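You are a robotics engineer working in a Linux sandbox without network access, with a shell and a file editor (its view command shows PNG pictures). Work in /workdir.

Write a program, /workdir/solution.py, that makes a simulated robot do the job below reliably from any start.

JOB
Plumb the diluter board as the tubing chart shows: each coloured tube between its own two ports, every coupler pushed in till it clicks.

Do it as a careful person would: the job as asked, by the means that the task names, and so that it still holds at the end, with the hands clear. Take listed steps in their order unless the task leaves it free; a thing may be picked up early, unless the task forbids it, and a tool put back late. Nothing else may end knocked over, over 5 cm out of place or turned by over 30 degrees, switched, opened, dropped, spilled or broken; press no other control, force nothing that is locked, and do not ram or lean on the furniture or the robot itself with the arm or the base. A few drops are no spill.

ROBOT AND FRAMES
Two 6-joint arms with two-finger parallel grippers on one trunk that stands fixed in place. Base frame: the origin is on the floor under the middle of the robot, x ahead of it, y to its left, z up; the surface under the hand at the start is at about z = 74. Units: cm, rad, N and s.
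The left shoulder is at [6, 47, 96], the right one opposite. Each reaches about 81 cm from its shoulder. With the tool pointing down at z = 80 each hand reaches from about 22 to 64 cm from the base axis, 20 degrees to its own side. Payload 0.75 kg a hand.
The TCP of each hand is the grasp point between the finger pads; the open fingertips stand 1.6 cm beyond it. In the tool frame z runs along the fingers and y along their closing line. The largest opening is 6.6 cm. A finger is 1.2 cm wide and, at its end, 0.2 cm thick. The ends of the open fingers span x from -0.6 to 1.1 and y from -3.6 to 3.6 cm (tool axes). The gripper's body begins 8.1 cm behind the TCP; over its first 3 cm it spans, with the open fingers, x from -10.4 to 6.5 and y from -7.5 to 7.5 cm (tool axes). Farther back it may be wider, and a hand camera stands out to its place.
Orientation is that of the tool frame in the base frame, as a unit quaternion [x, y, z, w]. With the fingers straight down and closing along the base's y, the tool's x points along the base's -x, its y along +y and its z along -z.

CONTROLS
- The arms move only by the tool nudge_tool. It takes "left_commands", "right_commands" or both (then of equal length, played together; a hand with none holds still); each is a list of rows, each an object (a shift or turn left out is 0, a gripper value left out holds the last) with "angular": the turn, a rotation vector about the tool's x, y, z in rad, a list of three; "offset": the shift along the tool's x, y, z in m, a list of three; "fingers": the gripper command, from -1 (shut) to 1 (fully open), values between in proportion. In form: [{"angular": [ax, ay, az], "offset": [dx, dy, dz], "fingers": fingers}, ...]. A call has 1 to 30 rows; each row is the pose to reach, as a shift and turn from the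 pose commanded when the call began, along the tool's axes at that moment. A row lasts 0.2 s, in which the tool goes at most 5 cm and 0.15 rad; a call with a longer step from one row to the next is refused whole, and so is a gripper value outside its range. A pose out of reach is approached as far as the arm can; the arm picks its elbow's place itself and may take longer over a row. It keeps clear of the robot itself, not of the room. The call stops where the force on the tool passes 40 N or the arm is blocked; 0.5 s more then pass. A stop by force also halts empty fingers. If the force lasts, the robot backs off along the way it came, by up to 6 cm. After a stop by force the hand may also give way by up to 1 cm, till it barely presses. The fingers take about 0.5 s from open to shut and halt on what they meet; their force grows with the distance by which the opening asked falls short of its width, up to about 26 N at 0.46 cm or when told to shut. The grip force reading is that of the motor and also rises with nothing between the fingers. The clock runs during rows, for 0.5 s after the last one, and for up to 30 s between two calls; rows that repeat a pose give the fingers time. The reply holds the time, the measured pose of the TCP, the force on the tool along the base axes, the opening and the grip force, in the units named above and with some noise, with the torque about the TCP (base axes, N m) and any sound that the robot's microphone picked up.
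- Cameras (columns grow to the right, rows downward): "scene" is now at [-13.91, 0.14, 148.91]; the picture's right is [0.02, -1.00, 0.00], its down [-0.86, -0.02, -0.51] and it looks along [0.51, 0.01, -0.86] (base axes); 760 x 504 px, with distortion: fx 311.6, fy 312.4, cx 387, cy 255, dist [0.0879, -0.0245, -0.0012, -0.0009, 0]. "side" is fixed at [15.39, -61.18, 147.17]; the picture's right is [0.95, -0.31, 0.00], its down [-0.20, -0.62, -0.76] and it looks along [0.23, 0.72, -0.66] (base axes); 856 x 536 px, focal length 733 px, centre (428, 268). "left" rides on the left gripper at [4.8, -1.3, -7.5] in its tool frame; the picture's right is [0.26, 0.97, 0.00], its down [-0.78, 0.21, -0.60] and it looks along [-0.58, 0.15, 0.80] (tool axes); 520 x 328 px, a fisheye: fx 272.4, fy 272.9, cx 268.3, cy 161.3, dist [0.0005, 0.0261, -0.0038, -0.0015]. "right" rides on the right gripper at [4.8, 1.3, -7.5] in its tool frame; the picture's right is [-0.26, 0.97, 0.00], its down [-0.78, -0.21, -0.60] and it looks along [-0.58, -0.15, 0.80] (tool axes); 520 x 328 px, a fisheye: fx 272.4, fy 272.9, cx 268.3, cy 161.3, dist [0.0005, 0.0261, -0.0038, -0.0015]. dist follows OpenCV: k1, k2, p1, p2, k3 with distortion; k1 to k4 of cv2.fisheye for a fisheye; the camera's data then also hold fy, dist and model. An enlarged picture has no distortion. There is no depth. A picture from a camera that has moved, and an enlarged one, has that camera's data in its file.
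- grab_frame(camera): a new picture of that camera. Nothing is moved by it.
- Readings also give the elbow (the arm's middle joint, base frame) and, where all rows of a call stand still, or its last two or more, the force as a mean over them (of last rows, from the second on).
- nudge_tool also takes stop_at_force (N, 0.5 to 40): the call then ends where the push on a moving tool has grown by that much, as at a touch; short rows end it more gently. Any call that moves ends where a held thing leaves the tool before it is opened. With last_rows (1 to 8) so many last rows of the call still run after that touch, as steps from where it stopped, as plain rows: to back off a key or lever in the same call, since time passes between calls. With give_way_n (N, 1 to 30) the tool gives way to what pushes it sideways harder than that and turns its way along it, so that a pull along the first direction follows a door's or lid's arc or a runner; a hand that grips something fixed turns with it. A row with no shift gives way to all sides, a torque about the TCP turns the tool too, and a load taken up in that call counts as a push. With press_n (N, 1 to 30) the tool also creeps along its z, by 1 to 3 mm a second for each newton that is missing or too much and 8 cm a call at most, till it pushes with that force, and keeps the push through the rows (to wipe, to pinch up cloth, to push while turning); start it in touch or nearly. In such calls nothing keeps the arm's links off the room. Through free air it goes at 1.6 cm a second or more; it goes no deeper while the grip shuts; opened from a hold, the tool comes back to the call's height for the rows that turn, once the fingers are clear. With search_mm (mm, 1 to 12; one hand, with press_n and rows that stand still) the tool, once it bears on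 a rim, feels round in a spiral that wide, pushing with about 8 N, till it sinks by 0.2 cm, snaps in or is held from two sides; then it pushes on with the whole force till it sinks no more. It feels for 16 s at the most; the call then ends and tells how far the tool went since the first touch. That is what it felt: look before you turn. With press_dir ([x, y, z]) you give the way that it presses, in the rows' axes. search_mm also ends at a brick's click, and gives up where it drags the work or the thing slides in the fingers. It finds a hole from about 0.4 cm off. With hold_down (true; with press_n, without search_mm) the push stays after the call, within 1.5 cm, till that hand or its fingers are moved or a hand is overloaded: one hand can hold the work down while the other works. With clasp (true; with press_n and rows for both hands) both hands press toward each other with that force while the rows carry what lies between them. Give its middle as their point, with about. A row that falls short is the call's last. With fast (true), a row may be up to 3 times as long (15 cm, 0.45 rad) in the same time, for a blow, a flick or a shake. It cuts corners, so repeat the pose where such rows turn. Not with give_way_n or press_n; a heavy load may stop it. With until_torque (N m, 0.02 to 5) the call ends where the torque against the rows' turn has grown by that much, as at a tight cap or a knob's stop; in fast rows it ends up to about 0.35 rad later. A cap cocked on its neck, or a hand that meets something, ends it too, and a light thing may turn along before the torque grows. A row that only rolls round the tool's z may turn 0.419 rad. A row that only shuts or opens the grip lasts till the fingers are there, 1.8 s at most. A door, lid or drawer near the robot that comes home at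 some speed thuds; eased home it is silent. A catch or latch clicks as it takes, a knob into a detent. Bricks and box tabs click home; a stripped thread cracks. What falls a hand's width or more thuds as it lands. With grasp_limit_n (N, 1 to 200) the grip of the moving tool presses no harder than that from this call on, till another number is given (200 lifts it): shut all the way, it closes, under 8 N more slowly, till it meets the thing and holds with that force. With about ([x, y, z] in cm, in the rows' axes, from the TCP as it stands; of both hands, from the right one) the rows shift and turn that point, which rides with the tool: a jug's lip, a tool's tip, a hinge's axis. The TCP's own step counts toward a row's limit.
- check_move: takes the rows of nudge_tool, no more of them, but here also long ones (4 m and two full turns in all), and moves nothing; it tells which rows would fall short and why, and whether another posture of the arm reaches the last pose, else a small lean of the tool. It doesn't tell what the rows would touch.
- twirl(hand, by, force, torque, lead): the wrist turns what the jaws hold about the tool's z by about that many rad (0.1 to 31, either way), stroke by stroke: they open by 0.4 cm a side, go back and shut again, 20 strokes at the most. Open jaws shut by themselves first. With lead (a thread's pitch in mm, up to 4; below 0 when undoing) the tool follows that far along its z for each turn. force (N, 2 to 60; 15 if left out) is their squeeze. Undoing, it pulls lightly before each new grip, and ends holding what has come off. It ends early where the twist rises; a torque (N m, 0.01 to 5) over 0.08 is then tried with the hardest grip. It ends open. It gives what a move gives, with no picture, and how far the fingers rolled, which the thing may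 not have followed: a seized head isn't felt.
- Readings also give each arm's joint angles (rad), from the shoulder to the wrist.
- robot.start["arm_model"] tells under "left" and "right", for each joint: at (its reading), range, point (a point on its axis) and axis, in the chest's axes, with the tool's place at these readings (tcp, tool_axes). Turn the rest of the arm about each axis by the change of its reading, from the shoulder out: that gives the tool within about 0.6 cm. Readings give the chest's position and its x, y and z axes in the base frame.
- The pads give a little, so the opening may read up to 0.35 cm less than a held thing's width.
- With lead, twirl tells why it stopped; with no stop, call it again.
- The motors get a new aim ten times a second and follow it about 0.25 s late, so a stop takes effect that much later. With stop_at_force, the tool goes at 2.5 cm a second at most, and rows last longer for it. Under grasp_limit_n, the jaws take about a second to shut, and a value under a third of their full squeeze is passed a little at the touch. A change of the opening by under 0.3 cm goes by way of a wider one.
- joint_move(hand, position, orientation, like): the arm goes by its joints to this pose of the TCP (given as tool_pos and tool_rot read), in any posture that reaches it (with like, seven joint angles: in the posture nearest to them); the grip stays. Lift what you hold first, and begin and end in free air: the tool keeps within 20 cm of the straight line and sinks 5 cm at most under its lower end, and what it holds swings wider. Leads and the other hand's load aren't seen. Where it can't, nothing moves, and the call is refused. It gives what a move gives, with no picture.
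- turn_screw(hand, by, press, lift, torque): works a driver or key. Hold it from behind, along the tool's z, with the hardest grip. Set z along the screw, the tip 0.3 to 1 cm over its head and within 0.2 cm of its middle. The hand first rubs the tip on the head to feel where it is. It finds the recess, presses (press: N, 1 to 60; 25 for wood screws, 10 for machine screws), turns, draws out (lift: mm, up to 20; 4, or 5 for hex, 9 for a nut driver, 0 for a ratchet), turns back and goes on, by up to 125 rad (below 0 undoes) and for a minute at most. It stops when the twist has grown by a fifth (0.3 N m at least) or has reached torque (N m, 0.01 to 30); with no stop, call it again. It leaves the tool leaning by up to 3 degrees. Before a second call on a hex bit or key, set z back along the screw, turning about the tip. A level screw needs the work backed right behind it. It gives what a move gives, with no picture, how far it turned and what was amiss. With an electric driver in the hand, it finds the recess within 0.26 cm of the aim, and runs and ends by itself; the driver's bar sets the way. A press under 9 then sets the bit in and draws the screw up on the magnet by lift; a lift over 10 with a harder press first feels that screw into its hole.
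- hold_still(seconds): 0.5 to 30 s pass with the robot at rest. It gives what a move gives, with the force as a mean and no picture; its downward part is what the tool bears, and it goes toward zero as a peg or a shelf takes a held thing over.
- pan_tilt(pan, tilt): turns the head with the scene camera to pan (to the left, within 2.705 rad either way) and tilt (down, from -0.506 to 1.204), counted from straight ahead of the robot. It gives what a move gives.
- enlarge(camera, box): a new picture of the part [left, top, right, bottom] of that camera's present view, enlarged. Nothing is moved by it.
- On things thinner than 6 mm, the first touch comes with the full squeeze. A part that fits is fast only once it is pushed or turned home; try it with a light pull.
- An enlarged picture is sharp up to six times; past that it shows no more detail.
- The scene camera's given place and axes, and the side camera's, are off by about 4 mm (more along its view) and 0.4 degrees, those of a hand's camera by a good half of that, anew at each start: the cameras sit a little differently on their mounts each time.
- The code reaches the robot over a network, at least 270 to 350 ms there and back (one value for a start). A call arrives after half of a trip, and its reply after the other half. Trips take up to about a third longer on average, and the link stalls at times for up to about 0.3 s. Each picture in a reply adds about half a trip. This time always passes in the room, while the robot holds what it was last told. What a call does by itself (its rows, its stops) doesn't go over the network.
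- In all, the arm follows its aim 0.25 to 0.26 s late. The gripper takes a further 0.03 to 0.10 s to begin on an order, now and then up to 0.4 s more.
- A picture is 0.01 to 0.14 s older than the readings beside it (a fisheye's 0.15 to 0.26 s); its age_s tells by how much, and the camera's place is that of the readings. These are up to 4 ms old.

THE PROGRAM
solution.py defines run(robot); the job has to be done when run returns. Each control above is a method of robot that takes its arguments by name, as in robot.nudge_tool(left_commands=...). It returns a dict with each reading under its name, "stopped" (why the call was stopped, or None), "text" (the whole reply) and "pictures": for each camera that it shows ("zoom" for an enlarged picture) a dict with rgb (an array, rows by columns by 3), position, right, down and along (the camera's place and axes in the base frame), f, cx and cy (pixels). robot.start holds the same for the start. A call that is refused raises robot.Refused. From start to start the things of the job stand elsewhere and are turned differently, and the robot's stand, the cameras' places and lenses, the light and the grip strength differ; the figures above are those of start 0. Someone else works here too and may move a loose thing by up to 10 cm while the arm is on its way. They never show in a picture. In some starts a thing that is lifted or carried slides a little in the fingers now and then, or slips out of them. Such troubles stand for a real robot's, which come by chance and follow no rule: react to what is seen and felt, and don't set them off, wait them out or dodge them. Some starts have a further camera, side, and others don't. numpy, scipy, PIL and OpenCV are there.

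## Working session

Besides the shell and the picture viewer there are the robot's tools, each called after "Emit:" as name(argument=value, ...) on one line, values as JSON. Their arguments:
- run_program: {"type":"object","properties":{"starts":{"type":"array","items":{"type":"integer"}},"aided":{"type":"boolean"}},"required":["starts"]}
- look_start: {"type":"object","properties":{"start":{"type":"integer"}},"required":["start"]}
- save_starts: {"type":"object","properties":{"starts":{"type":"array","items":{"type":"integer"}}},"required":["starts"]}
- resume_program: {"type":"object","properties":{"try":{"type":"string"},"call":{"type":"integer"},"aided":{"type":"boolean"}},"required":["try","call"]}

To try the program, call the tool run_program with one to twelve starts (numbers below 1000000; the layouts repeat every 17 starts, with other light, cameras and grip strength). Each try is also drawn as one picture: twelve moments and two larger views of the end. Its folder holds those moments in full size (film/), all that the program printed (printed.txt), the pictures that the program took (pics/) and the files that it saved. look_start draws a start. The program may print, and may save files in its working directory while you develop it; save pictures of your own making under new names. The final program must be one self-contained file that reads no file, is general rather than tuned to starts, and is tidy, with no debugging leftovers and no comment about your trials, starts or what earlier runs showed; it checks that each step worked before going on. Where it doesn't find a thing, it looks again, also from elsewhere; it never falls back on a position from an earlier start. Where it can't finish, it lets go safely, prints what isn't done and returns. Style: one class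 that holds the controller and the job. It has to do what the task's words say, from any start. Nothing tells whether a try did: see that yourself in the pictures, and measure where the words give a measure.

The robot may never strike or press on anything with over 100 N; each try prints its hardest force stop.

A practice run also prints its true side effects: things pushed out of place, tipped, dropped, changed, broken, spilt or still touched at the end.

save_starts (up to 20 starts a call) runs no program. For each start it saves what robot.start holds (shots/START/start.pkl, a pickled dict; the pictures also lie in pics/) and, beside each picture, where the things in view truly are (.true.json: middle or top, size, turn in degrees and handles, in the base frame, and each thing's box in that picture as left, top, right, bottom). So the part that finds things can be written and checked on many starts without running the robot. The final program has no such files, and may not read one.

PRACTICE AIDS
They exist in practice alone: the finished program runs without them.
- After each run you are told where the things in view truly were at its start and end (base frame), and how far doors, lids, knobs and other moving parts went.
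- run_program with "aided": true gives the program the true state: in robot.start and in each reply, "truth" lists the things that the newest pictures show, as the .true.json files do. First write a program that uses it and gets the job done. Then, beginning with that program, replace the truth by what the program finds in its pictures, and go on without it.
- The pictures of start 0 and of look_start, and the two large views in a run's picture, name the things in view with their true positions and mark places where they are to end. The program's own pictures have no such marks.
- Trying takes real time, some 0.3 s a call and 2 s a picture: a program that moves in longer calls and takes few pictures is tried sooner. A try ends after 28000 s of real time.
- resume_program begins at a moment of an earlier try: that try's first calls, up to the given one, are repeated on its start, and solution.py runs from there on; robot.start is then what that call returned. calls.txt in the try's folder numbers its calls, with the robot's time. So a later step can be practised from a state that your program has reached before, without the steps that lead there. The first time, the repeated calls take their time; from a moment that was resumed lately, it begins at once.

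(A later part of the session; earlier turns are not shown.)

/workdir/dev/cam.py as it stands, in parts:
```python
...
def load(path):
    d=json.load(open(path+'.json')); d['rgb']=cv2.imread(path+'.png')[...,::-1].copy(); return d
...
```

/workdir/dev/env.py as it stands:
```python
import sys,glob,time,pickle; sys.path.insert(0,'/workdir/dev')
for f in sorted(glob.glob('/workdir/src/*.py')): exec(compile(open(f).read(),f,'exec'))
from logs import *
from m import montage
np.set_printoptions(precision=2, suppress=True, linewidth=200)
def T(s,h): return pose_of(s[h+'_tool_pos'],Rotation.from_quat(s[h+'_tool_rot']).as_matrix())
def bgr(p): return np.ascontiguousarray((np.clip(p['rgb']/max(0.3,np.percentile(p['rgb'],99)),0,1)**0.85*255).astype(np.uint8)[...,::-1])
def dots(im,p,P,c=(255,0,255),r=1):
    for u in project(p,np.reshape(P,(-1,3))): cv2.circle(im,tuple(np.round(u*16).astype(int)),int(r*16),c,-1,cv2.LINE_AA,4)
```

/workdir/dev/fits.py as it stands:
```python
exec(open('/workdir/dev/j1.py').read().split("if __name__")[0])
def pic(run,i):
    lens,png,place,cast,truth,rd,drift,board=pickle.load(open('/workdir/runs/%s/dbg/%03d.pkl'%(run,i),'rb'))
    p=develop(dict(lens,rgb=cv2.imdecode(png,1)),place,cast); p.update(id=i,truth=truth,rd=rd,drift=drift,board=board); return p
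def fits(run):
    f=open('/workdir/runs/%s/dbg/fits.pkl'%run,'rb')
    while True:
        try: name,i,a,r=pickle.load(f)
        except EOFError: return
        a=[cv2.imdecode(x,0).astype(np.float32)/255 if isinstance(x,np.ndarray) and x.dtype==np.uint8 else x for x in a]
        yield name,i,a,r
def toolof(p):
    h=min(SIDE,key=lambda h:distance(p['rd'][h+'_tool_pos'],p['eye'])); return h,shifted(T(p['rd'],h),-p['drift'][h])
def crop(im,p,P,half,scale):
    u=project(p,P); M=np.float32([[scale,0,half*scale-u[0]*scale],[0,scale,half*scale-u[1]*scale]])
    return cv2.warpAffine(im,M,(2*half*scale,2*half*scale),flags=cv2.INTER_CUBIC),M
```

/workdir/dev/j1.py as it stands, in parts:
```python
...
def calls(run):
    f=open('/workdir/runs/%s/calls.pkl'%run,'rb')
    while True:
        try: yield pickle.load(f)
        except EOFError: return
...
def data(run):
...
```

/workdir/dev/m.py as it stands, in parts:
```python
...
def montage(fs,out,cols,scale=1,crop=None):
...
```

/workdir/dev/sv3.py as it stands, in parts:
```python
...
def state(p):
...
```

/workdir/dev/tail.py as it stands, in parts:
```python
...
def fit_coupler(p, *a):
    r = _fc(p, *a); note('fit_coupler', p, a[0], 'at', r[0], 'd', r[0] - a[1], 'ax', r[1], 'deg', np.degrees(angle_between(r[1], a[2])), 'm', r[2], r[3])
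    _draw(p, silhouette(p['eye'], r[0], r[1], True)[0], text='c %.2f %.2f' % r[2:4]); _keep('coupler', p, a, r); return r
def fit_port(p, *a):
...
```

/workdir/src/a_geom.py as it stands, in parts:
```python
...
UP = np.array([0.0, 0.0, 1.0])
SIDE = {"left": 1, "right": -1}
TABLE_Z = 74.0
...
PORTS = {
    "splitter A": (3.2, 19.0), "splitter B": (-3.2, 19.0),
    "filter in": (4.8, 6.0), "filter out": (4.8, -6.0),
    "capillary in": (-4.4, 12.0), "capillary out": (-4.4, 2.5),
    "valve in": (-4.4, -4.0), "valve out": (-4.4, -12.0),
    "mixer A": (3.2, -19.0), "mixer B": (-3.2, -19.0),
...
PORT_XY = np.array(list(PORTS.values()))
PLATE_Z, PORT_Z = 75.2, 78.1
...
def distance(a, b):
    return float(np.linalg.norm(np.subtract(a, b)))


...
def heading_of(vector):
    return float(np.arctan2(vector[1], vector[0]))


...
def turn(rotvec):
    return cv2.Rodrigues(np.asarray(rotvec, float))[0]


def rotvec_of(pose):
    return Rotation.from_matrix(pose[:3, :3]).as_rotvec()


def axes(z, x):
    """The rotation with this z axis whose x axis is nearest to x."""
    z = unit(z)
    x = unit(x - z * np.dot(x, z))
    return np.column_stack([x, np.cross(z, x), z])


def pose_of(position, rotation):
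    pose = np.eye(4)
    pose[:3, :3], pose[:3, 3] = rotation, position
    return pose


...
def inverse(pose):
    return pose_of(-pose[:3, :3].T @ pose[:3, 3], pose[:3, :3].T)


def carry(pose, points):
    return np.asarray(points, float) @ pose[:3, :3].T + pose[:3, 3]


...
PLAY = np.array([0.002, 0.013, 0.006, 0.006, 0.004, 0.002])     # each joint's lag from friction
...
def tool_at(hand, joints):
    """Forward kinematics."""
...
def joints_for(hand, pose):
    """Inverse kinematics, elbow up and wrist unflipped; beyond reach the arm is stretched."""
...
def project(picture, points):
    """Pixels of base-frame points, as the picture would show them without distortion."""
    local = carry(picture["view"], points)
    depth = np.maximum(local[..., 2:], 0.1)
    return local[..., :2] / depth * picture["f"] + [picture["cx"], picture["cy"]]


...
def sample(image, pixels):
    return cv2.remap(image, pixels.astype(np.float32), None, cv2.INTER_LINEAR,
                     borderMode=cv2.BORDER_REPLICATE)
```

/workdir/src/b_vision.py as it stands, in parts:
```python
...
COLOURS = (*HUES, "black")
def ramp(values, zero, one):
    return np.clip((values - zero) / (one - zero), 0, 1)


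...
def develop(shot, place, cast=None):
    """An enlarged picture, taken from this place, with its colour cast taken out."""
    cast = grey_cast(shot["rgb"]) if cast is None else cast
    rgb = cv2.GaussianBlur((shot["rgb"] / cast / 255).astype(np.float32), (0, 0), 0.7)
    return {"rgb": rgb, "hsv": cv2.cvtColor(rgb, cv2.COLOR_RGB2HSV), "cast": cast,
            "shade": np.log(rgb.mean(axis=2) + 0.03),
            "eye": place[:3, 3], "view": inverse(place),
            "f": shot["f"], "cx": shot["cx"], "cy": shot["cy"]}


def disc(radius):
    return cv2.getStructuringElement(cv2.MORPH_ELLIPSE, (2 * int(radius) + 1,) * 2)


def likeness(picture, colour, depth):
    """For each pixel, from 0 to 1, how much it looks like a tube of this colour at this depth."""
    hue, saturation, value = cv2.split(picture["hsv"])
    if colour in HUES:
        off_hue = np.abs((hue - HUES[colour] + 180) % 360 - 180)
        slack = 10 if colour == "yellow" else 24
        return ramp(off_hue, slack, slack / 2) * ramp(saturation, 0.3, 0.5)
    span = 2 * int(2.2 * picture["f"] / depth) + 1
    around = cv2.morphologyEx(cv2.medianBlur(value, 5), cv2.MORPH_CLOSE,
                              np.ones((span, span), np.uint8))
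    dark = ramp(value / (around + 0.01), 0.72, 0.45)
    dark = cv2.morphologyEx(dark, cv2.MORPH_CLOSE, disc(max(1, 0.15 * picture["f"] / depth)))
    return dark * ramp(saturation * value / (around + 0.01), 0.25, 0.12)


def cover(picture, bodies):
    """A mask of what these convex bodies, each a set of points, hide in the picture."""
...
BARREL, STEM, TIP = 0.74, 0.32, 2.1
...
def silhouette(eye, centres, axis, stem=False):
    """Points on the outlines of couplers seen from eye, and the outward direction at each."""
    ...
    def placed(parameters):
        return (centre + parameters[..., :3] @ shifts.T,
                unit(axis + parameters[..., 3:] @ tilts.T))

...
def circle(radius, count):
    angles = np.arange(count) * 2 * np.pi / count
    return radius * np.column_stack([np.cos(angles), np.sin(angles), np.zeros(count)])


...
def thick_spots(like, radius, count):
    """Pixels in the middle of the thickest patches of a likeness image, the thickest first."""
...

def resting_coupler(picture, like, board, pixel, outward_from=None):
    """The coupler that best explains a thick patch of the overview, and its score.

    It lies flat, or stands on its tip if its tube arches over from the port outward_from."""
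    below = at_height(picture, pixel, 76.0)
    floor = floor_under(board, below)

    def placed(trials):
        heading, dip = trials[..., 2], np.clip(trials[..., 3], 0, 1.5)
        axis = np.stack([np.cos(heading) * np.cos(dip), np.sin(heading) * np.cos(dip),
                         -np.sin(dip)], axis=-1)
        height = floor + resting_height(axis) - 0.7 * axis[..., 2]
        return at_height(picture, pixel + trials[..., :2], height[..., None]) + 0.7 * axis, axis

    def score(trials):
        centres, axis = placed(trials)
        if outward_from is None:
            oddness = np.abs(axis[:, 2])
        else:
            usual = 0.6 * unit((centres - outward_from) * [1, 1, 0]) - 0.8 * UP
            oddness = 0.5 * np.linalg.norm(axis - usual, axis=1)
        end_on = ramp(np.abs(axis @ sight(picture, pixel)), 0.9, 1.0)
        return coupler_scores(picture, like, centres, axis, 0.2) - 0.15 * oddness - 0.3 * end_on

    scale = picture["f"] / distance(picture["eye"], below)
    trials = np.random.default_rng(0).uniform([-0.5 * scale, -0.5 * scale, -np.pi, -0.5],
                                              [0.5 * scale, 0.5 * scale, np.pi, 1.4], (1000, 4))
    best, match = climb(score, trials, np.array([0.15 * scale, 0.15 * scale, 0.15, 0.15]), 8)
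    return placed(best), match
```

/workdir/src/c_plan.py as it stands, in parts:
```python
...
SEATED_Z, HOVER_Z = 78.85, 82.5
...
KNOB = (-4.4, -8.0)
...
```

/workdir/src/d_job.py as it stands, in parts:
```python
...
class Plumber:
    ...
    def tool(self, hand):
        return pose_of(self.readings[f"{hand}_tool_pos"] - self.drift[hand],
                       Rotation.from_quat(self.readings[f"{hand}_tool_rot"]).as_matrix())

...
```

View /workdir/view/a.png

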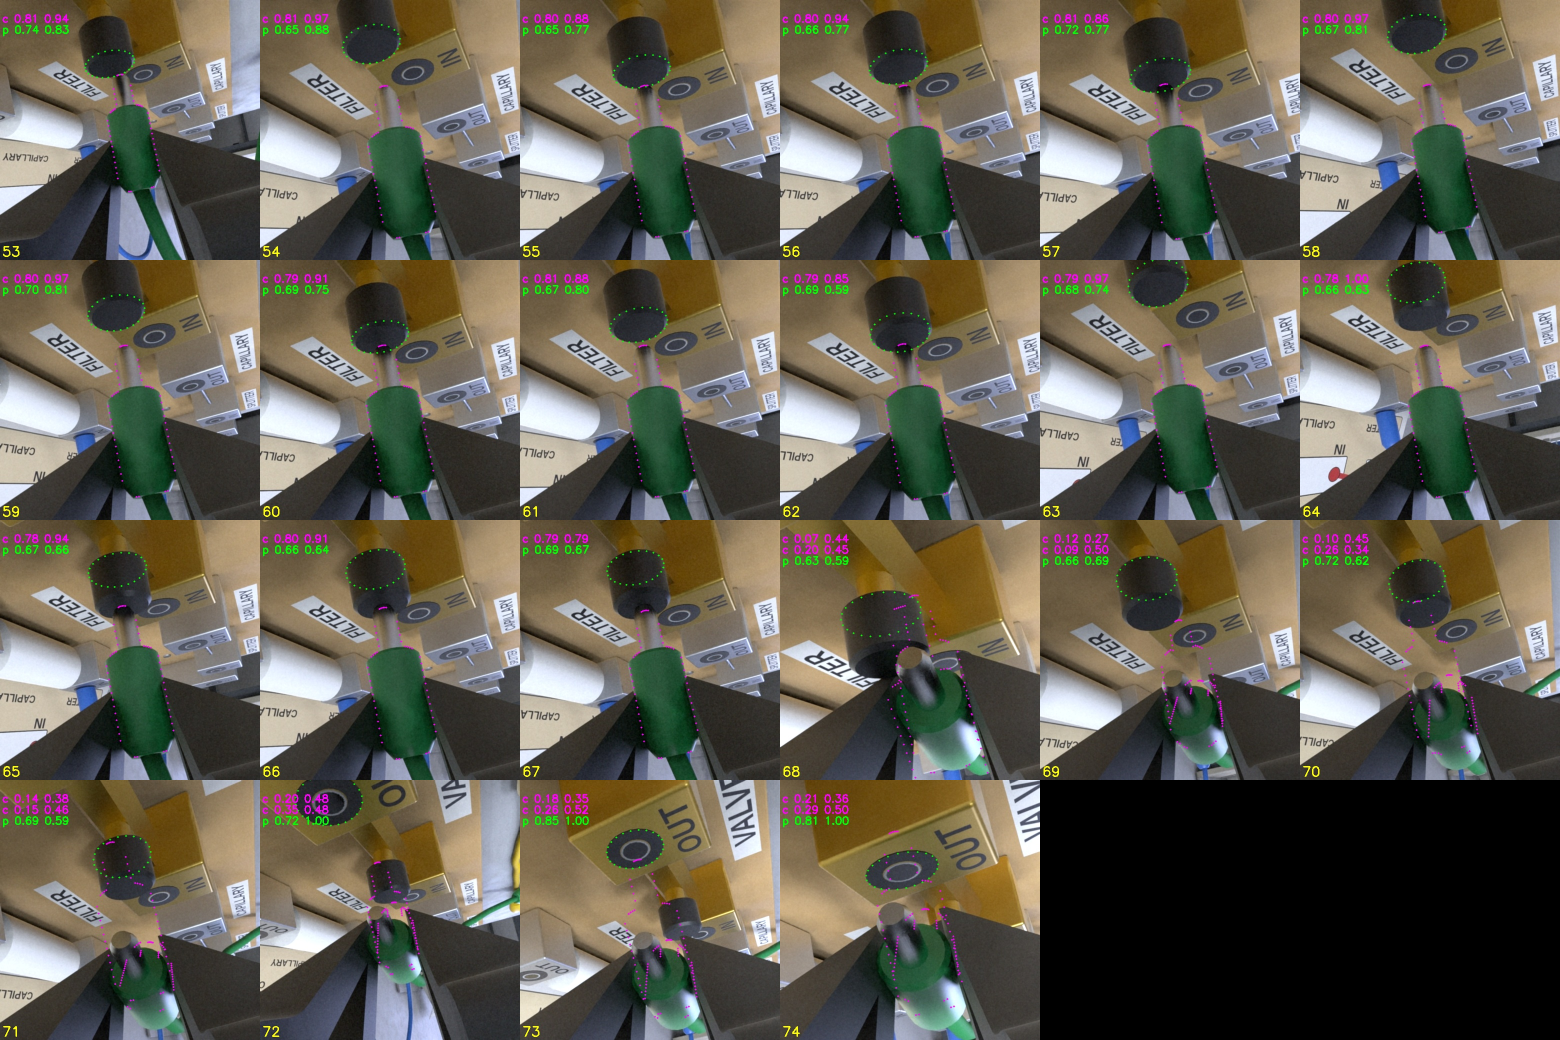

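```bash
cd /workdir && cat > dev/g1.py <<'EOF'
exec(open('/workdir/dev/fits.py').read())
for run in ['015_start1','015_start6','015_start10','015_start12']:
    prof={}; last=None
    print(run)
    for name,i,a,r in fits(run):
        if name!='port' or r[3]<0.8: continue
        p=pic(run,i); B=p['board']; h,tool=toolof(p)
        n=min(PORTS,key=lambda n:distance(carry(B,[*PORTS[n],PORT_Z]),r[0])); d=r[0]-carry(B,[*PORTS[n],PORT_Z])
        if a[1]<2: continue
        F=axes(UP,tool[:3,2]); ring=axes(r[1],[1,0,0])
        rs=np.array([0.1,0.2,0.3,0.34,0.38,0.42,0.46,0.5,0.6,0.72,0.95,1.05])
        sh=np.array([np.median(sample(p['shade'],project(p,r[0]+circle(x,24)@ring.T)[None])) for x in rs])
        print(' ',i,h[0],'%-13s'%n,'h%4.0f'%np.degrees(heading_of(tool[:3,2])),'d(fwd,left,up)',d@F,'n',np.degrees(r[1]@F)[:2].round(1),'prof',(sh-sh[8]).round(1))
    print('  drift',p['drift'])
EOF
python dev/g1.py
```

```text
015_start1
  11 l splitter A    h -70 d(fwd,left,up) [-0.55 -0.11 -0.07] n [ 1.1 -2.7] prof [-0.1 -0.1 -0.   0.1  0.7  0.8  0.5  0.1  0.   0.   0.9  0.9]
  19 l filter in     h   0 d(fwd,left,up) [-0.42 -0.13  0.31] n [-0.1 -1.3] prof [-0.2 -0.2 -0.1  0.   0.7  0.9  0.5  0.   0.   0.   0.9  0.9]
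  27 l filter in     h   0 d(fwd,left,up) [-0.56 -0.11  0.29] n [ 0.3 -1.6] prof [-0.1 -0.1 -0.1  0.1  0.6  0.8  0.5  0.1  0.   0.   0.9  0.9]
  37 l valve in      h -80 d(fwd,left,up) [-0.19  0.06  0.08] n [ 0.6 -2.8] prof [-0.3 -0.3 -0.2 -0.   0.6  0.6  0.3  0.   0.  -0.   0.5  0.5]
  46 r filter out    h  70 d(fwd,left,up) [-0.1   0.78 -0.04] n [ 1.3 -0. ] prof [-0.1 -0.1 -0.1  0.   0.6  0.7  0.4  0.   0.  -0.   0.9  0.9]
  56 r mixer A       h  71 d(fwd,left,up) [-0.17  0.66 -0.15] n [ 1.7 -0.2] prof [-0.1 -0.1 -0.1  0.1  0.6  0.7  0.5  0.1  0.  -0.   0.9  0.9]
  68 l capillary out h -10 d(fwd,left,up) [-0.64 -0.42  0.2 ] n [ 0.6 -1.5] prof [-0.1 -0.1 -0.1  0.1  0.7  0.8  0.4  0.   0.  -0.   0.8  0.8]
  83 r mixer B       h  90 d(fwd,left,up) [-0.11  0.76 -0.2 ] n [ 1.8 -0.7] prof [-0.1 -0.1 -0.1  0.   0.5  0.6  0.4  0.1  0.  -0.   0.8  0.8]
  91 r valve out     h -10 d(fwd,left,up) [-0.61  0.5   0.41] n [-0.1 -1.1] prof [-0.   0.   0.   0.1  0.6  0.7  0.4  0.   0.   0.   0.5  0.5]
  105 l splitter B    h -91 d(fwd,left,up) [-0.33 -0.3  -0.17] n [ 1.4 -2.6] prof [-0.4 -0.4 -0.4 -0.2  0.5  0.6  0.4  0.1  0.   0.   0.9  1. ]
  115 l capillary in  h  10 d(fwd,left,up) [-0.68 -0.19  0.15] n [ 0.6 -1.3] prof [-0.  -0.  -0.   0.1  0.7  0.9  0.5  0.   0.  -0.   0.9  0.9]
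  drift {'left': array([0.11, 0.17, 0.08]), 'right': array([0.45, 0.67, 0.04])}
015_start6
  11 l splitter A    h -91 d(fwd,left,up) [0.5  0.08 0.52] n [-0.9  1.3] prof [-0.2 -0.2 -0.2 -0.   0.5  0.7  0.4  0.   0.  -0.   0.9  0.9]
  22 l filter in     h  10 d(fwd,left,up) [0.91 0.74 0.24] n [ 0.  -0.9] prof [-0.1 -0.1 -0.1  0.1  0.7  0.8  0.5  0.1  0.   0.   0.8  0.8]
  36 l valve in      h -90 d(fwd,left,up) [ 0.38 -0.04  0.37] n [-0.4  1.6] prof [-0.3 -0.3 -0.3 -0.1  0.5  0.6  0.3  0.   0.  -0.   0.5  0.5]
  49 r filter out    h  80 d(fwd,left,up) [-0.64  0.09  0.09] n [1.1 3.3] prof [-0.2 -0.2 -0.2 -0.1  0.7  0.8  0.5  0.   0.   0.   0.9  0.9]
  61 l capillary out h -80 d(fwd,left,up) [0.64 0.03 0.55] n [-1.   1.4] prof [-0.  -0.  -0.   0.1  0.6  0.7  0.4  0.   0.   0.   0.9  0.9]
  81 l splitter B    h-110 d(fwd,left,up) [0.35 0.24 0.61] n [-1.3  0.8] prof [-0.3 -0.2 -0.2 -0.1  0.3  0.5  0.3  0.   0.  -0.   1.   0.9]
  92 l capillary in  h  20 d(fwd,left,up) [0.96 0.47 0.3 ] n [-0.3 -0.9] prof [-0.1 -0.1 -0.1  0.1  0.7  0.8  0.5  0.1  0.   0.   0.8  0.8]
  104 l valve out     h  -9 d(fwd,left,up) [ 0.75  0.96 -0.07] n [ 0.6 -1. ] prof [-0.1 -0.1 -0.1  0.1  0.6  0.7  0.3  0.   0.  -0.   0.5  0.5]
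  115 r mixer B       h 101 d(fwd,left,up) [-0.74  0.44 -0.34] n [2.9 2.6] prof [-0.5 -0.5 -0.5 -0.1  0.8  0.9  0.5  0.   0.   0.   0.7  0.7]
  drift {'left': array([0.28, 0.22, 0.15]), 'right': array([ 0.64,  0.62, -0.07])}
015_start10
  12 l splitter A    h -72 d(fwd,left,up) [-0.33 -1.94 -0.99] n [ 4.4 -2.5] prof [ 0.1  0.1  0.1  0.2  0.6  0.7  0.4  0.1  0.  -0.   0.8  0.8]
  23 l filter in     h   0 d(fwd,left,up) [-1.3  -1.7   1.01] n [-2.7 -1.8] prof [-0.  -0.1 -0.1  0.   0.6  0.8  0.4  0.   0.   0.   0.9  0.9]
  46 l valve in      h -81 d(fwd,left,up) [-0.07 -1.76 -0.93] n [ 3.5 -3.4] prof [0.  0.  0.  0.2 0.6 0.6 0.3 0.1 0.  0.  0.4 0.4]
  87 r mixer A       h  71 d(fwd,left,up) [ 0.15  1.92 -0.92] n [3.8 1.5] prof [-0.1 -0.1 -0.1  0.   0.6  0.7  0.4  0.   0.  -0.   0.9  0.9]
  120 r capillary out h  11 d(fwd,left,up) [-0.42  1.33  0.68] n [-2.4  2.8] prof [-0.  -0.  -0.   0.1  0.7  0.8  0.4  0.1  0.   0.   1.   1. ]
  146 r mixer B       h  90 d(fwd,left,up) [ 0.32  1.99 -1.  ] n [3.9 0.5] prof [-0.4 -0.4 -0.4 -0.3  0.1  0.4  0.3  0.1  0.  -0.   0.6  0.6]
  161 r valve out     h -10 d(fwd,left,up) [-0.69  1.53  0.92] n [-2.7  1.6] prof [ 0.1  0.1  0.1  0.2  0.6  0.7  0.3 -0.   0.  -0.   0.6  0.6]
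  177 l splitter B    h -91 d(fwd,left,up) [-0.01 -1.93 -1.17] n [ 5.1 -1.4] prof [-0.1 -0.1 -0.1  0.   0.5  0.6  0.4  0.1  0.  -0.   0.8  0.8]
  192 l capillary in  h  10 d(fwd,left,up) [-1.51 -1.76  0.89] n [-1.9 -0.7] prof [-0.1 -0.1 -0.1 -0.   0.7  0.9  0.4  0.   0.   0.   0.9  0.9]
  drift {'left': array([ 0.69, -0.44, -0.15]), 'right': array([ 0.67, -0.44,  0.09])}
015_start12
  17 l splitter A    h -70 d(fwd,left,up) [0.37 0.2  0.55] n [-0.7  0.9] prof [-0.  -0.   0.1  0.2  0.5  0.5  0.4  0.2  0.   0.   0.7  0.8]
  27 l filter in     h   1 d(fwd,left,up) [ 0.4   0.8  -0.12] n [1.4 0.1] prof [-0.1 -0.1 -0.   0.2  0.6  0.8  0.5  0.1  0.  -0.   0.9  0.9]
  53 r valve in      h  81 d(fwd,left,up) [-2.32  0.33  1.02] n [ 0.  -1.4] prof [-0.1 -0.1 -0.  -0.  -0.  -0.  -0.  -0.   0.   0.   0.6  0.6]
  72 r valve out     h  84 d(fwd,left,up) [1.03 0.84 0.09] n [ 1.7 -1.7] prof [-0.  -0.  -0.  -0.   0.8  0.8  0.3 -0.   0.   0.   0.6  0.6]
  79 r valve in      h  81 d(fwd,left,up) [1.02 1.22 0.1 ] n [ 1.2 -1.4] prof [-0.1 -0.1 -0.   0.1  0.6  0.6  0.3  0.   0.   0.   0.4  0.4]
  123 l splitter B    h -90 d(fwd,left,up) [0.3  0.33 0.67] n [-1.2  0.7] prof [-0.2 -0.2 -0.1  0.   0.5  0.6  0.4  0.1  0.  -0.   0.8  0.8]
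  131 l capillary in  h  -0 d(fwd,left,up) [0.6  0.76 0.11] n [ 0.7 -0. ] prof [-0.1 -0.1 -0.1  0.2  0.7  0.8  0.5  0.1  0.  -0.   0.8  0.8]
  160 r mixer B       h  91 d(fwd,left,up) [0.97 0.99 0.07] n [ 1.4 -2.2] prof [-0.4 -0.4 -0.4 -0.2  0.5  0.7  0.4  0.1  0.   0.   0.7  0.7]
  171 r valve out     h -10 d(fwd,left,up) [0.55 0.94 1.14] n [-2.2 -0.3] prof [-0.  -0.   0.   0.2  0.7  0.7  0.3  0.   0.   0.   0.4  0.4]
  drift {'left': array([ 0.09, -0.41,  0.12]), 'right': array([ 0.11, -0.9 , -0.22])}
```

```bash
cd /workdir && cat > dev/j6.py <<'EOF'
exec(open('/workdir/dev/j1.py').read().split("if __name__")[0])
from scipy.optimize import least_squares
for run in ['015_start1','015_start6','015_start10','015_start12']:
    st=pickle.load(open('/workdir/shots/%d/start.pkl'%(int(run.split('start')[1])%17),'rb'))
    for h in SIDE:
        cmd=T(st,h); D=[]; prev=cmd
        for c,k,r in calls(run):
            if c!='nudge_tool' or h+'_commands' not in k: continue
            rows=k[h+'_commands']; P=[cmd@pose_of(np.array(row.get('offset',[0,0,0]))*100,turn(row.get('angular',[0,0,0]))) for row in rows]; cmd=P[-1]
            if r['stopped']: break
            if len(rows)>=20 or (len(rows)>4 and distance(cmd[:3,3],prev[:3,3])>8): D.append((cmd,T(r,h),np.sign(joints_for(h,P[-1])-joints_for(h,P[-2]))))
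            prev=cmd
        def res(x): 
            E=pose_of(x[:3],turn(x[3:6])); C=pose_of(T(st,h)[:3,3],np.eye(3)); E=C@E@inverse(C)
            return np.array([joints_for(h,E@c)-joints_for(h,m)-s*PLAY for c,m,s in D]).ravel()*1e3
        f=least_squares(res,np.zeros(6),loss='soft_l1',f_scale=5)
        pe=np.array([tool_at(h,joints_for(h,c)-s*PLAY)[:3,3]-m[:3,3] for c,m,s in D])
        print(run,h,len(D),'start rot',rotvec_of(T(st,h)@np.diag([-1,1,-1,1]))*1e3,'E',f.x[:3],f.x[3:]*1e3,'rms',res(np.zeros(6)).std().round(1),res(f.x).std().round(1),'pos err mean',pe.mean(0),'sd',pe.std(0))
for run in ['013_start1','013_start6','013_start10','013_start12']:
    D=list(data(run))
    for j,d in enumerate(D):
        if 'out of reach' in d[8]['text']: print(run,d[0],d[8]['text'].split('short by')[1][:30].strip(),[(e[0],e[2],(e[6]*1e3).round().astype(int).tolist()) for e in D[j-1:j+9] if e[1]==d[1]][:5])
EOF
python dev/j6.py
```

```text
015_start1 left 30 start rot [10. 10. -2.] E [ 0.03 -0.02  0.17] [-7.34 -2.68 -0.96] rms 8.0 6.7 pos err mean [0.07 0.05 0.16] sd [0.24 0.21 0.61]
015_start1 right 19 start rot [-12.   6.   6.] E [0.02 0.04 0.29] [ 9.82 -4.53 -0.25] rms 8.4 7.3 pos err mean [ 0.19 -0.06  0.25] sd [0.11 0.1  0.23]
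015_start6 left 31 start rot [10.  8. -2.] E [0.05 0.08 0.22] [-8.7  -1.1  -0.32] rms 9.3 6.2 pos err mean [ 0.04 -0.02  0.11] sd [0.15 0.15 0.3 ]
015_start6 right 13 start rot [-14.   8.   6.] E [0.   0.12 0.55] [12.69 -4.94 -0.27] rms 11.2 8.8 pos err mean [ 0.1  -0.2  -0.09] sd [0.3  0.44 0.78]
015_start10 left 33 start rot [10. 12. -2.] E [-0.   -0.07  0.17] [-7.12 -1.46 -0.56] rms 7.2 5.9 pos err mean [0.14 0.06 0.21] sd [0.1  0.12 0.27]
015_start10 right 26 start rot [-14.   8.   4.] E [0.01 0.   0.26] [10.9  -1.14  2.07] rms 11.3 8.9 pos err mean [ 0.16 -0.19  0.09] sd [0.23 0.58 1.28]
015_start12 left 41 start rot [ 8. 12. -4.] E [ 0.06 -0.06  0.25] [-0.95 -8.21 -0.92] rms 9.8 8.9 pos err mean [-0.06  0.    0.03] sd [0.4  0.35 1.06]
015_start12 right 8 start rot [-14.  10.   6.] E [-0.03 -0.    0.52] [12.55 -7.38 -1.95] rms 8.2 5.7 pos err mean [ 0.1  -0.07  0.06] sd [0.15 0.18 0.38]
013_start1 149 0.7 cm and 0.035 rad)
right_t [(148, 'move', [-6, 13, -131, -3, 115, 16]), (149, 'press', [-7, 51, -189, 32, 149, 23]), (150, 'move', [-7, 101, -309, 41, 217, 37]), (152, 'move', [-7, 102, -310, 41, 218, 37]), (153, 'move', [0, 36, -120, -4, 112, 7])]
013_start1 232 0.0 cm and 0.0 rad)
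right_too [(231, 'move', [2, -57, -10, -41, 63, 52]), (232, 'press', [1, -108, -40, -147, 177, 171]), (233, 'press', [1, -120, -32, -193, 201, 212]), (234, 'move', [-5, 0, -407, -132, 386, 186]), (235, 'move', [-5, 21, -475, -142, 400, 210])]
013_start1 233 0.0 cm and 0.0 rad)
right_too [(232, 'press', [1, -108, -40, -147, 177, 171]), (233, 'press', [1, -120, -32, -193, 201, 212]), (234, 'move', [-5, 0, -407, -132, 386, 186]), (235, 'move', [-5, 21, -475, -142, 400, 210]), (236, 'move', [1, 35, -496, -140, 414, 212])]
013_start12 243 0.0 cm and 0.0 rad)
right_too [(242, 'move', [1, -31, -1, -15, 41, 17]), (243, 'press', [2, -32, -23, -37, 77, 46]), (244, 'press', [3, -29, -41, -52, 96, 65]), (245, 'move', [-1, 42, -259, -57, 194, 85]), (246, 'move', [-6, 22, -251, -56, 187, 89])]
013_start12 244 0.0 cm and 0.0 rad)
right_too [(243, 'press', [2, -32, -23, -37, 77, 46]), (244, 'press', [3, -29, -41, -52, 96, 65]), (245, 'move', [-1, 42, -259, -57, 194, 85]), (246, 'move', [-6, 22, -251, -56, 187, 89]), (247, 'move', [-5, 15, -234, -53, 185, 80])]
```

```bash
cd /workdir && cp -r src src_v2 && python - <<'EOF'
import re
s=open('src/b_vision.py').read()
s=s.replace('''    return {"rgb": rgb, "hsv": cv2.cvtColor(rgb, cv2.COLOR_RGB2HSV), "cast": cast,
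            "shade": np.log(rgb.mean(axis=2) + 0.03),
''','''    value = rgb.max(axis=2)
    return {"rgb": rgb, "hsv": cv2.cvtColor(rgb, cv2.COLOR_RGB2HSV), "cast": cast,
            "shade": np.log(value + 0.03) + 0.6 * (value - rgb.min(axis=2)) / (value + 0.1),
''')
s=s.replace('''    dark = ramp(value / (around + 0.01), 0.72, 0.45)
    dark = cv2.morphologyEx(dark, cv2.MORPH_CLOSE, disc(max(1, 0.15 * picture["f"] / depth)))
''','''    dark = ramp(value / (around + 0.01), 0.6, 0.42)
    dark = cv2.morphologyEx(dark, cv2.MORPH_CLOSE, disc(max(1, 0.35 * picture["f"] / depth)))
''')
s=s.replace('''def resting_coupler(''','''def strand_score(like, start, toward, scale, length, swing):
    """How well a tube leaves the pixel start in about this direction, from 0 to 1.

    scale is the number of pixels to a cm."""
    def look(points):
        return sample(like, np.stack([points.real, points.imag], axis=-1))

    offsets, bends = np.meshgrid(np.linspace(-swing, swing, 21), np.linspace(-0.3, 0.3, 25))
    steps = 0.5 * scale * np.exp(1j * (heading_of(toward) + offsets.reshape(-1, 1)
                                       + bends.reshape(-1, 1) * np.arange(0, length, 0.5)))
    line = complex(*start) + np.cumsum(steps, axis=1)
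    beside = (look(line + 1.6j * steps) + look(line - 1.6j * steps)) / 2
    return float((look(line) - beside).mean(axis=1).max())


def end_score(picture, like, centre, axis):
    """0 where a tube leaves this coupler's rear and none its front; less where it isn't so."""
    rear, front = project(picture, [centre - TIP * axis, centre + 0.7 * axis])
    scale = picture["f"] / distance(centre, picture["eye"])
    return 0.3 * (strand_score(like, rear, rear - front, scale, 7, 0.7) - 1
                  - strand_score(like, front, front - rear, scale, 4, 1.2))


def resting_coupler(''')
s=s.replace('''    return placed(best), match
''','''    return placed(best), match + end_score(picture, like, *placed(best))
''')
open('src/b_vision.py','w').write(s)
EOF
cat > dev/sv6.py <<'EOF'
exec(open('/workdir/dev/sv3.py').read().split("if __name__")[0])
k,n=int(sys.argv[1]),int(sys.argv[2]); stats={c:[] for c in COLOURS}
for run,i in pickle.load(open('/workdir/dev/overviews.pkl','rb'))[k::n]:
    p=pic(run,i); seated,loose=state(p); B=p['board']
    depth = distance(B[:3, 3] + TABLE_Z * UP, p["eye"]) - 6
    table = cover(p, [carry(B, list(itertools.product((-33, 11), (-42, 29), [TABLE_Z])))])
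    fittings = cover(p, [carry(B, [*place, z] + circle(1.1, 12)) for place in (*PORT_XY, KNOB) for z in (PORT_Z, 79)])
    for col in COLOURS:
        if not loose[col]: continue
        an=[carry(B,[*PORTS[n],SEATED_Z]) for n in seated if seated[n]==col]; an=an[0] if an else None
        like=likeness(p,col,depth)*table
        if col=='black': like=like*(1-fittings)
        s=[]
        for px in thick_spots(like, 0.7 * p["f"] / depth, 16):
            (c,a),m=resting_coupler(p,like,B,px,an)
            if an is not None and distance(project(p,c),project(p,an))*depth/p['f']<3: continue
            d=[distance(project(p,c),project(p,t))*depth/p['f'] for t in loose[col]]
            s.append((m,int(np.argmin(d)) if min(d)<1.5 else -1,min(d),c))
        true=[max([x[0] for x in s if x[1]==j],default=-1) for j in range(len(loose[col]))]
        false=max([x[0] for x in s if x[2]>4],default=0)
        stats[col].append((min(true),false))
        if min(true)-false<0.2 or min(true)<0.55: print(run,i,col,'true',np.array(true),'false %.2f'%false,[carry(inverse(B),t).round(0) for t in loose[col]])
for c in COLOURS: a=np.array(stats[c]); print(c,len(a),'true',np.percentile(a[:,0],[0,10,50]),'false',np.percentile(a[:,1],[50,90,100]))
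EOF
(OMP_NUM_THREADS=1 python dev/sv6.py 0 2 > /tmp/a.txt & OMP_NUM_THREADS=1 python dev/sv6.py 1 2 > /tmp/b.txt; wait; cat /tmp/a.txt /tmp/b.txt)
```

```text
013_start1 48 blue true [0.52 0.95] false 0.38 [array([ 9., 22., 75.]), array([-14.,   4.,  75.])]
013_start1 77 blue true [0.55 0.96] false 0.37 [array([ 9., 22., 75.]), array([-13.,   2.,  75.])]
013_start12 28 black true [0.78 0.72] false 0.55 [array([-28.,  10.,  75.]), array([-26., -28.,  75.])]
015_start12 9 black true [0.81 0.72] false 0.56 [array([-28.,  10.,  75.]), array([-26., -28.,  75.])]
015_start12 99 yellow true [0.82 0.98] false 0.63 [array([-10.,  19.,  75.]), array([-11.,  -6.,  75.])]
015_start12 127 yellow true [0.84 0.98] false 0.64 [array([-10.,  19.,  75.]), array([-11.,  -6.,  75.])]
015_start6 17 black true [0.57 0.98] false 0.38 [array([-28.,  11.,  75.]), array([-28., -27.,  75.])]
blue 15 true [0.52 0.56 0.98] false [0.33 0.37 0.38]
green 29 true [0.75 0.81 0.95] false [0.18 0.24 0.36]
red 38 true [0.64 0.9  0.98] false [0.2  0.28 0.39]
yellow 40 true [0.67 0.83 0.95] false [0.51 0.62 0.65]
black 37 true [0.56 0.6  0.73] false [0.37 0.54 0.58]
013_start1 43 black true [0.54] false 0.31 [array([-18.,   1.,  75.])]
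013_start1 69 blue true [0.56 0.96] false 0.37 [array([ 9., 22., 75.]), array([-13.,   2.,  75.])]
013_start1 69 yellow true [0.21 0.95] false 0.54 [array([-6., -8., 77.]), array([-10., -30.,  75.])]
013_start12 15 black true [0.78 0.72] false 0.57 [array([-28.,  10.,  75.]), array([-26., -28.,  75.])]
013_start12 36 black true [0.8  0.71] false 0.56 [array([-28.,  10.,  75.]), array([-26., -28.,  75.])]
013_start12 68 green true [0.41] false 0.37 [array([ -1., -27.,  75.])]
013_start12 68 yellow true [0.47 0.98] false 0.28 [array([-2., -7., 76.]), array([-10., -30.,  75.])]
013_start12 68 black true [0.52] false 0.46 [array([ -3., -30.,  75.])]
015_start12 13 black true [0.78 0.71] false 0.57 [array([-28.,  10.,  75.]), array([-26., -28.,  75.])]
015_start12 156 yellow true [0.26 0.98] false 0.55 [array([-21.,   4.,  75.]), array([-22., -20.,  75.])]
015_start6 53 black true [0.52 0.97] false 0.35 [array([-28.,  11.,  75.]), array([-28., -27.,  75.])]
blue 12 true [0.56 0.58 0.99] false [0.35 0.37 0.42]
green 27 true [0.41 0.81 0.96] false [0.18 0.23 0.37]
red 38 true [0.82 0.93 0.98] false [0.2  0.26 0.27]
yellow 39 true [0.21 0.82 0.95] false [0.47 0.59 0.66]
black 36 true [0.52 0.56 0.72] false [0.37 0.56 0.59]
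```

```bash
cd /workdir && cat > dev/sv7.py <<'EOF'
exec(open('/workdir/dev/sv3.py').read().split("if __name__")[0])
ims=[]
for a in sys.argv[1:]:
    run,i,col=a.split(':'); p=pic(run,int(i)); seated,loose=state(p); B=p['board']
    depth = distance(B[:3, 3] + TABLE_Z * UP, p["eye"]) - 6
    table = cover(p, [carry(B, list(itertools.product((-33, 11), (-42, 29), [TABLE_Z])))])
    fittings = cover(p, [carry(B, [*place, z] + circle(1.1, 12)) for place in (*PORT_XY, KNOB) for z in (PORT_Z, 79)])
    an=[carry(B,[*PORTS[n],SEATED_Z]) for n in seated if seated[n]==col]; an=an[0] if an else None
    like=likeness(p,col,depth)*table
    if col=='black': like=like*(1-fittings)
    im=bgr(p); l3=np.dstack([(like*255).astype(np.uint8)]*3)
    for px in thick_spots(like, 0.7 * p["f"] / depth, 16):
        (c,ax),m=resting_coupler(p,like,B,px,an)
        if m>0.45 or min(distance(project(p,c),project(p,t)) for t in loose[col])<20:
            dots(l3,p,silhouette(p['eye'],c,ax,True)[0]); cv2.putText(l3,'%.2f %.2f'%(m,end_score(p,like,c,ax)),tuple(project(p,c).astype(int)+[5,-15]),0,0.6,(0,255,255),2)
    ims+=[cv2.resize(x[120:660,:1000],None,fx=0.72,fy=0.72,interpolation=cv2.INTER_AREA) for x in (im,l3)]
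montage(ims,'/workdir/view/a.png',2)
EOF
python dev/sv7.py 015_start12:156:yellow 013_start1:43:black 013_start12:68:black 015_start12:9:black
```

```text
(no output)
```

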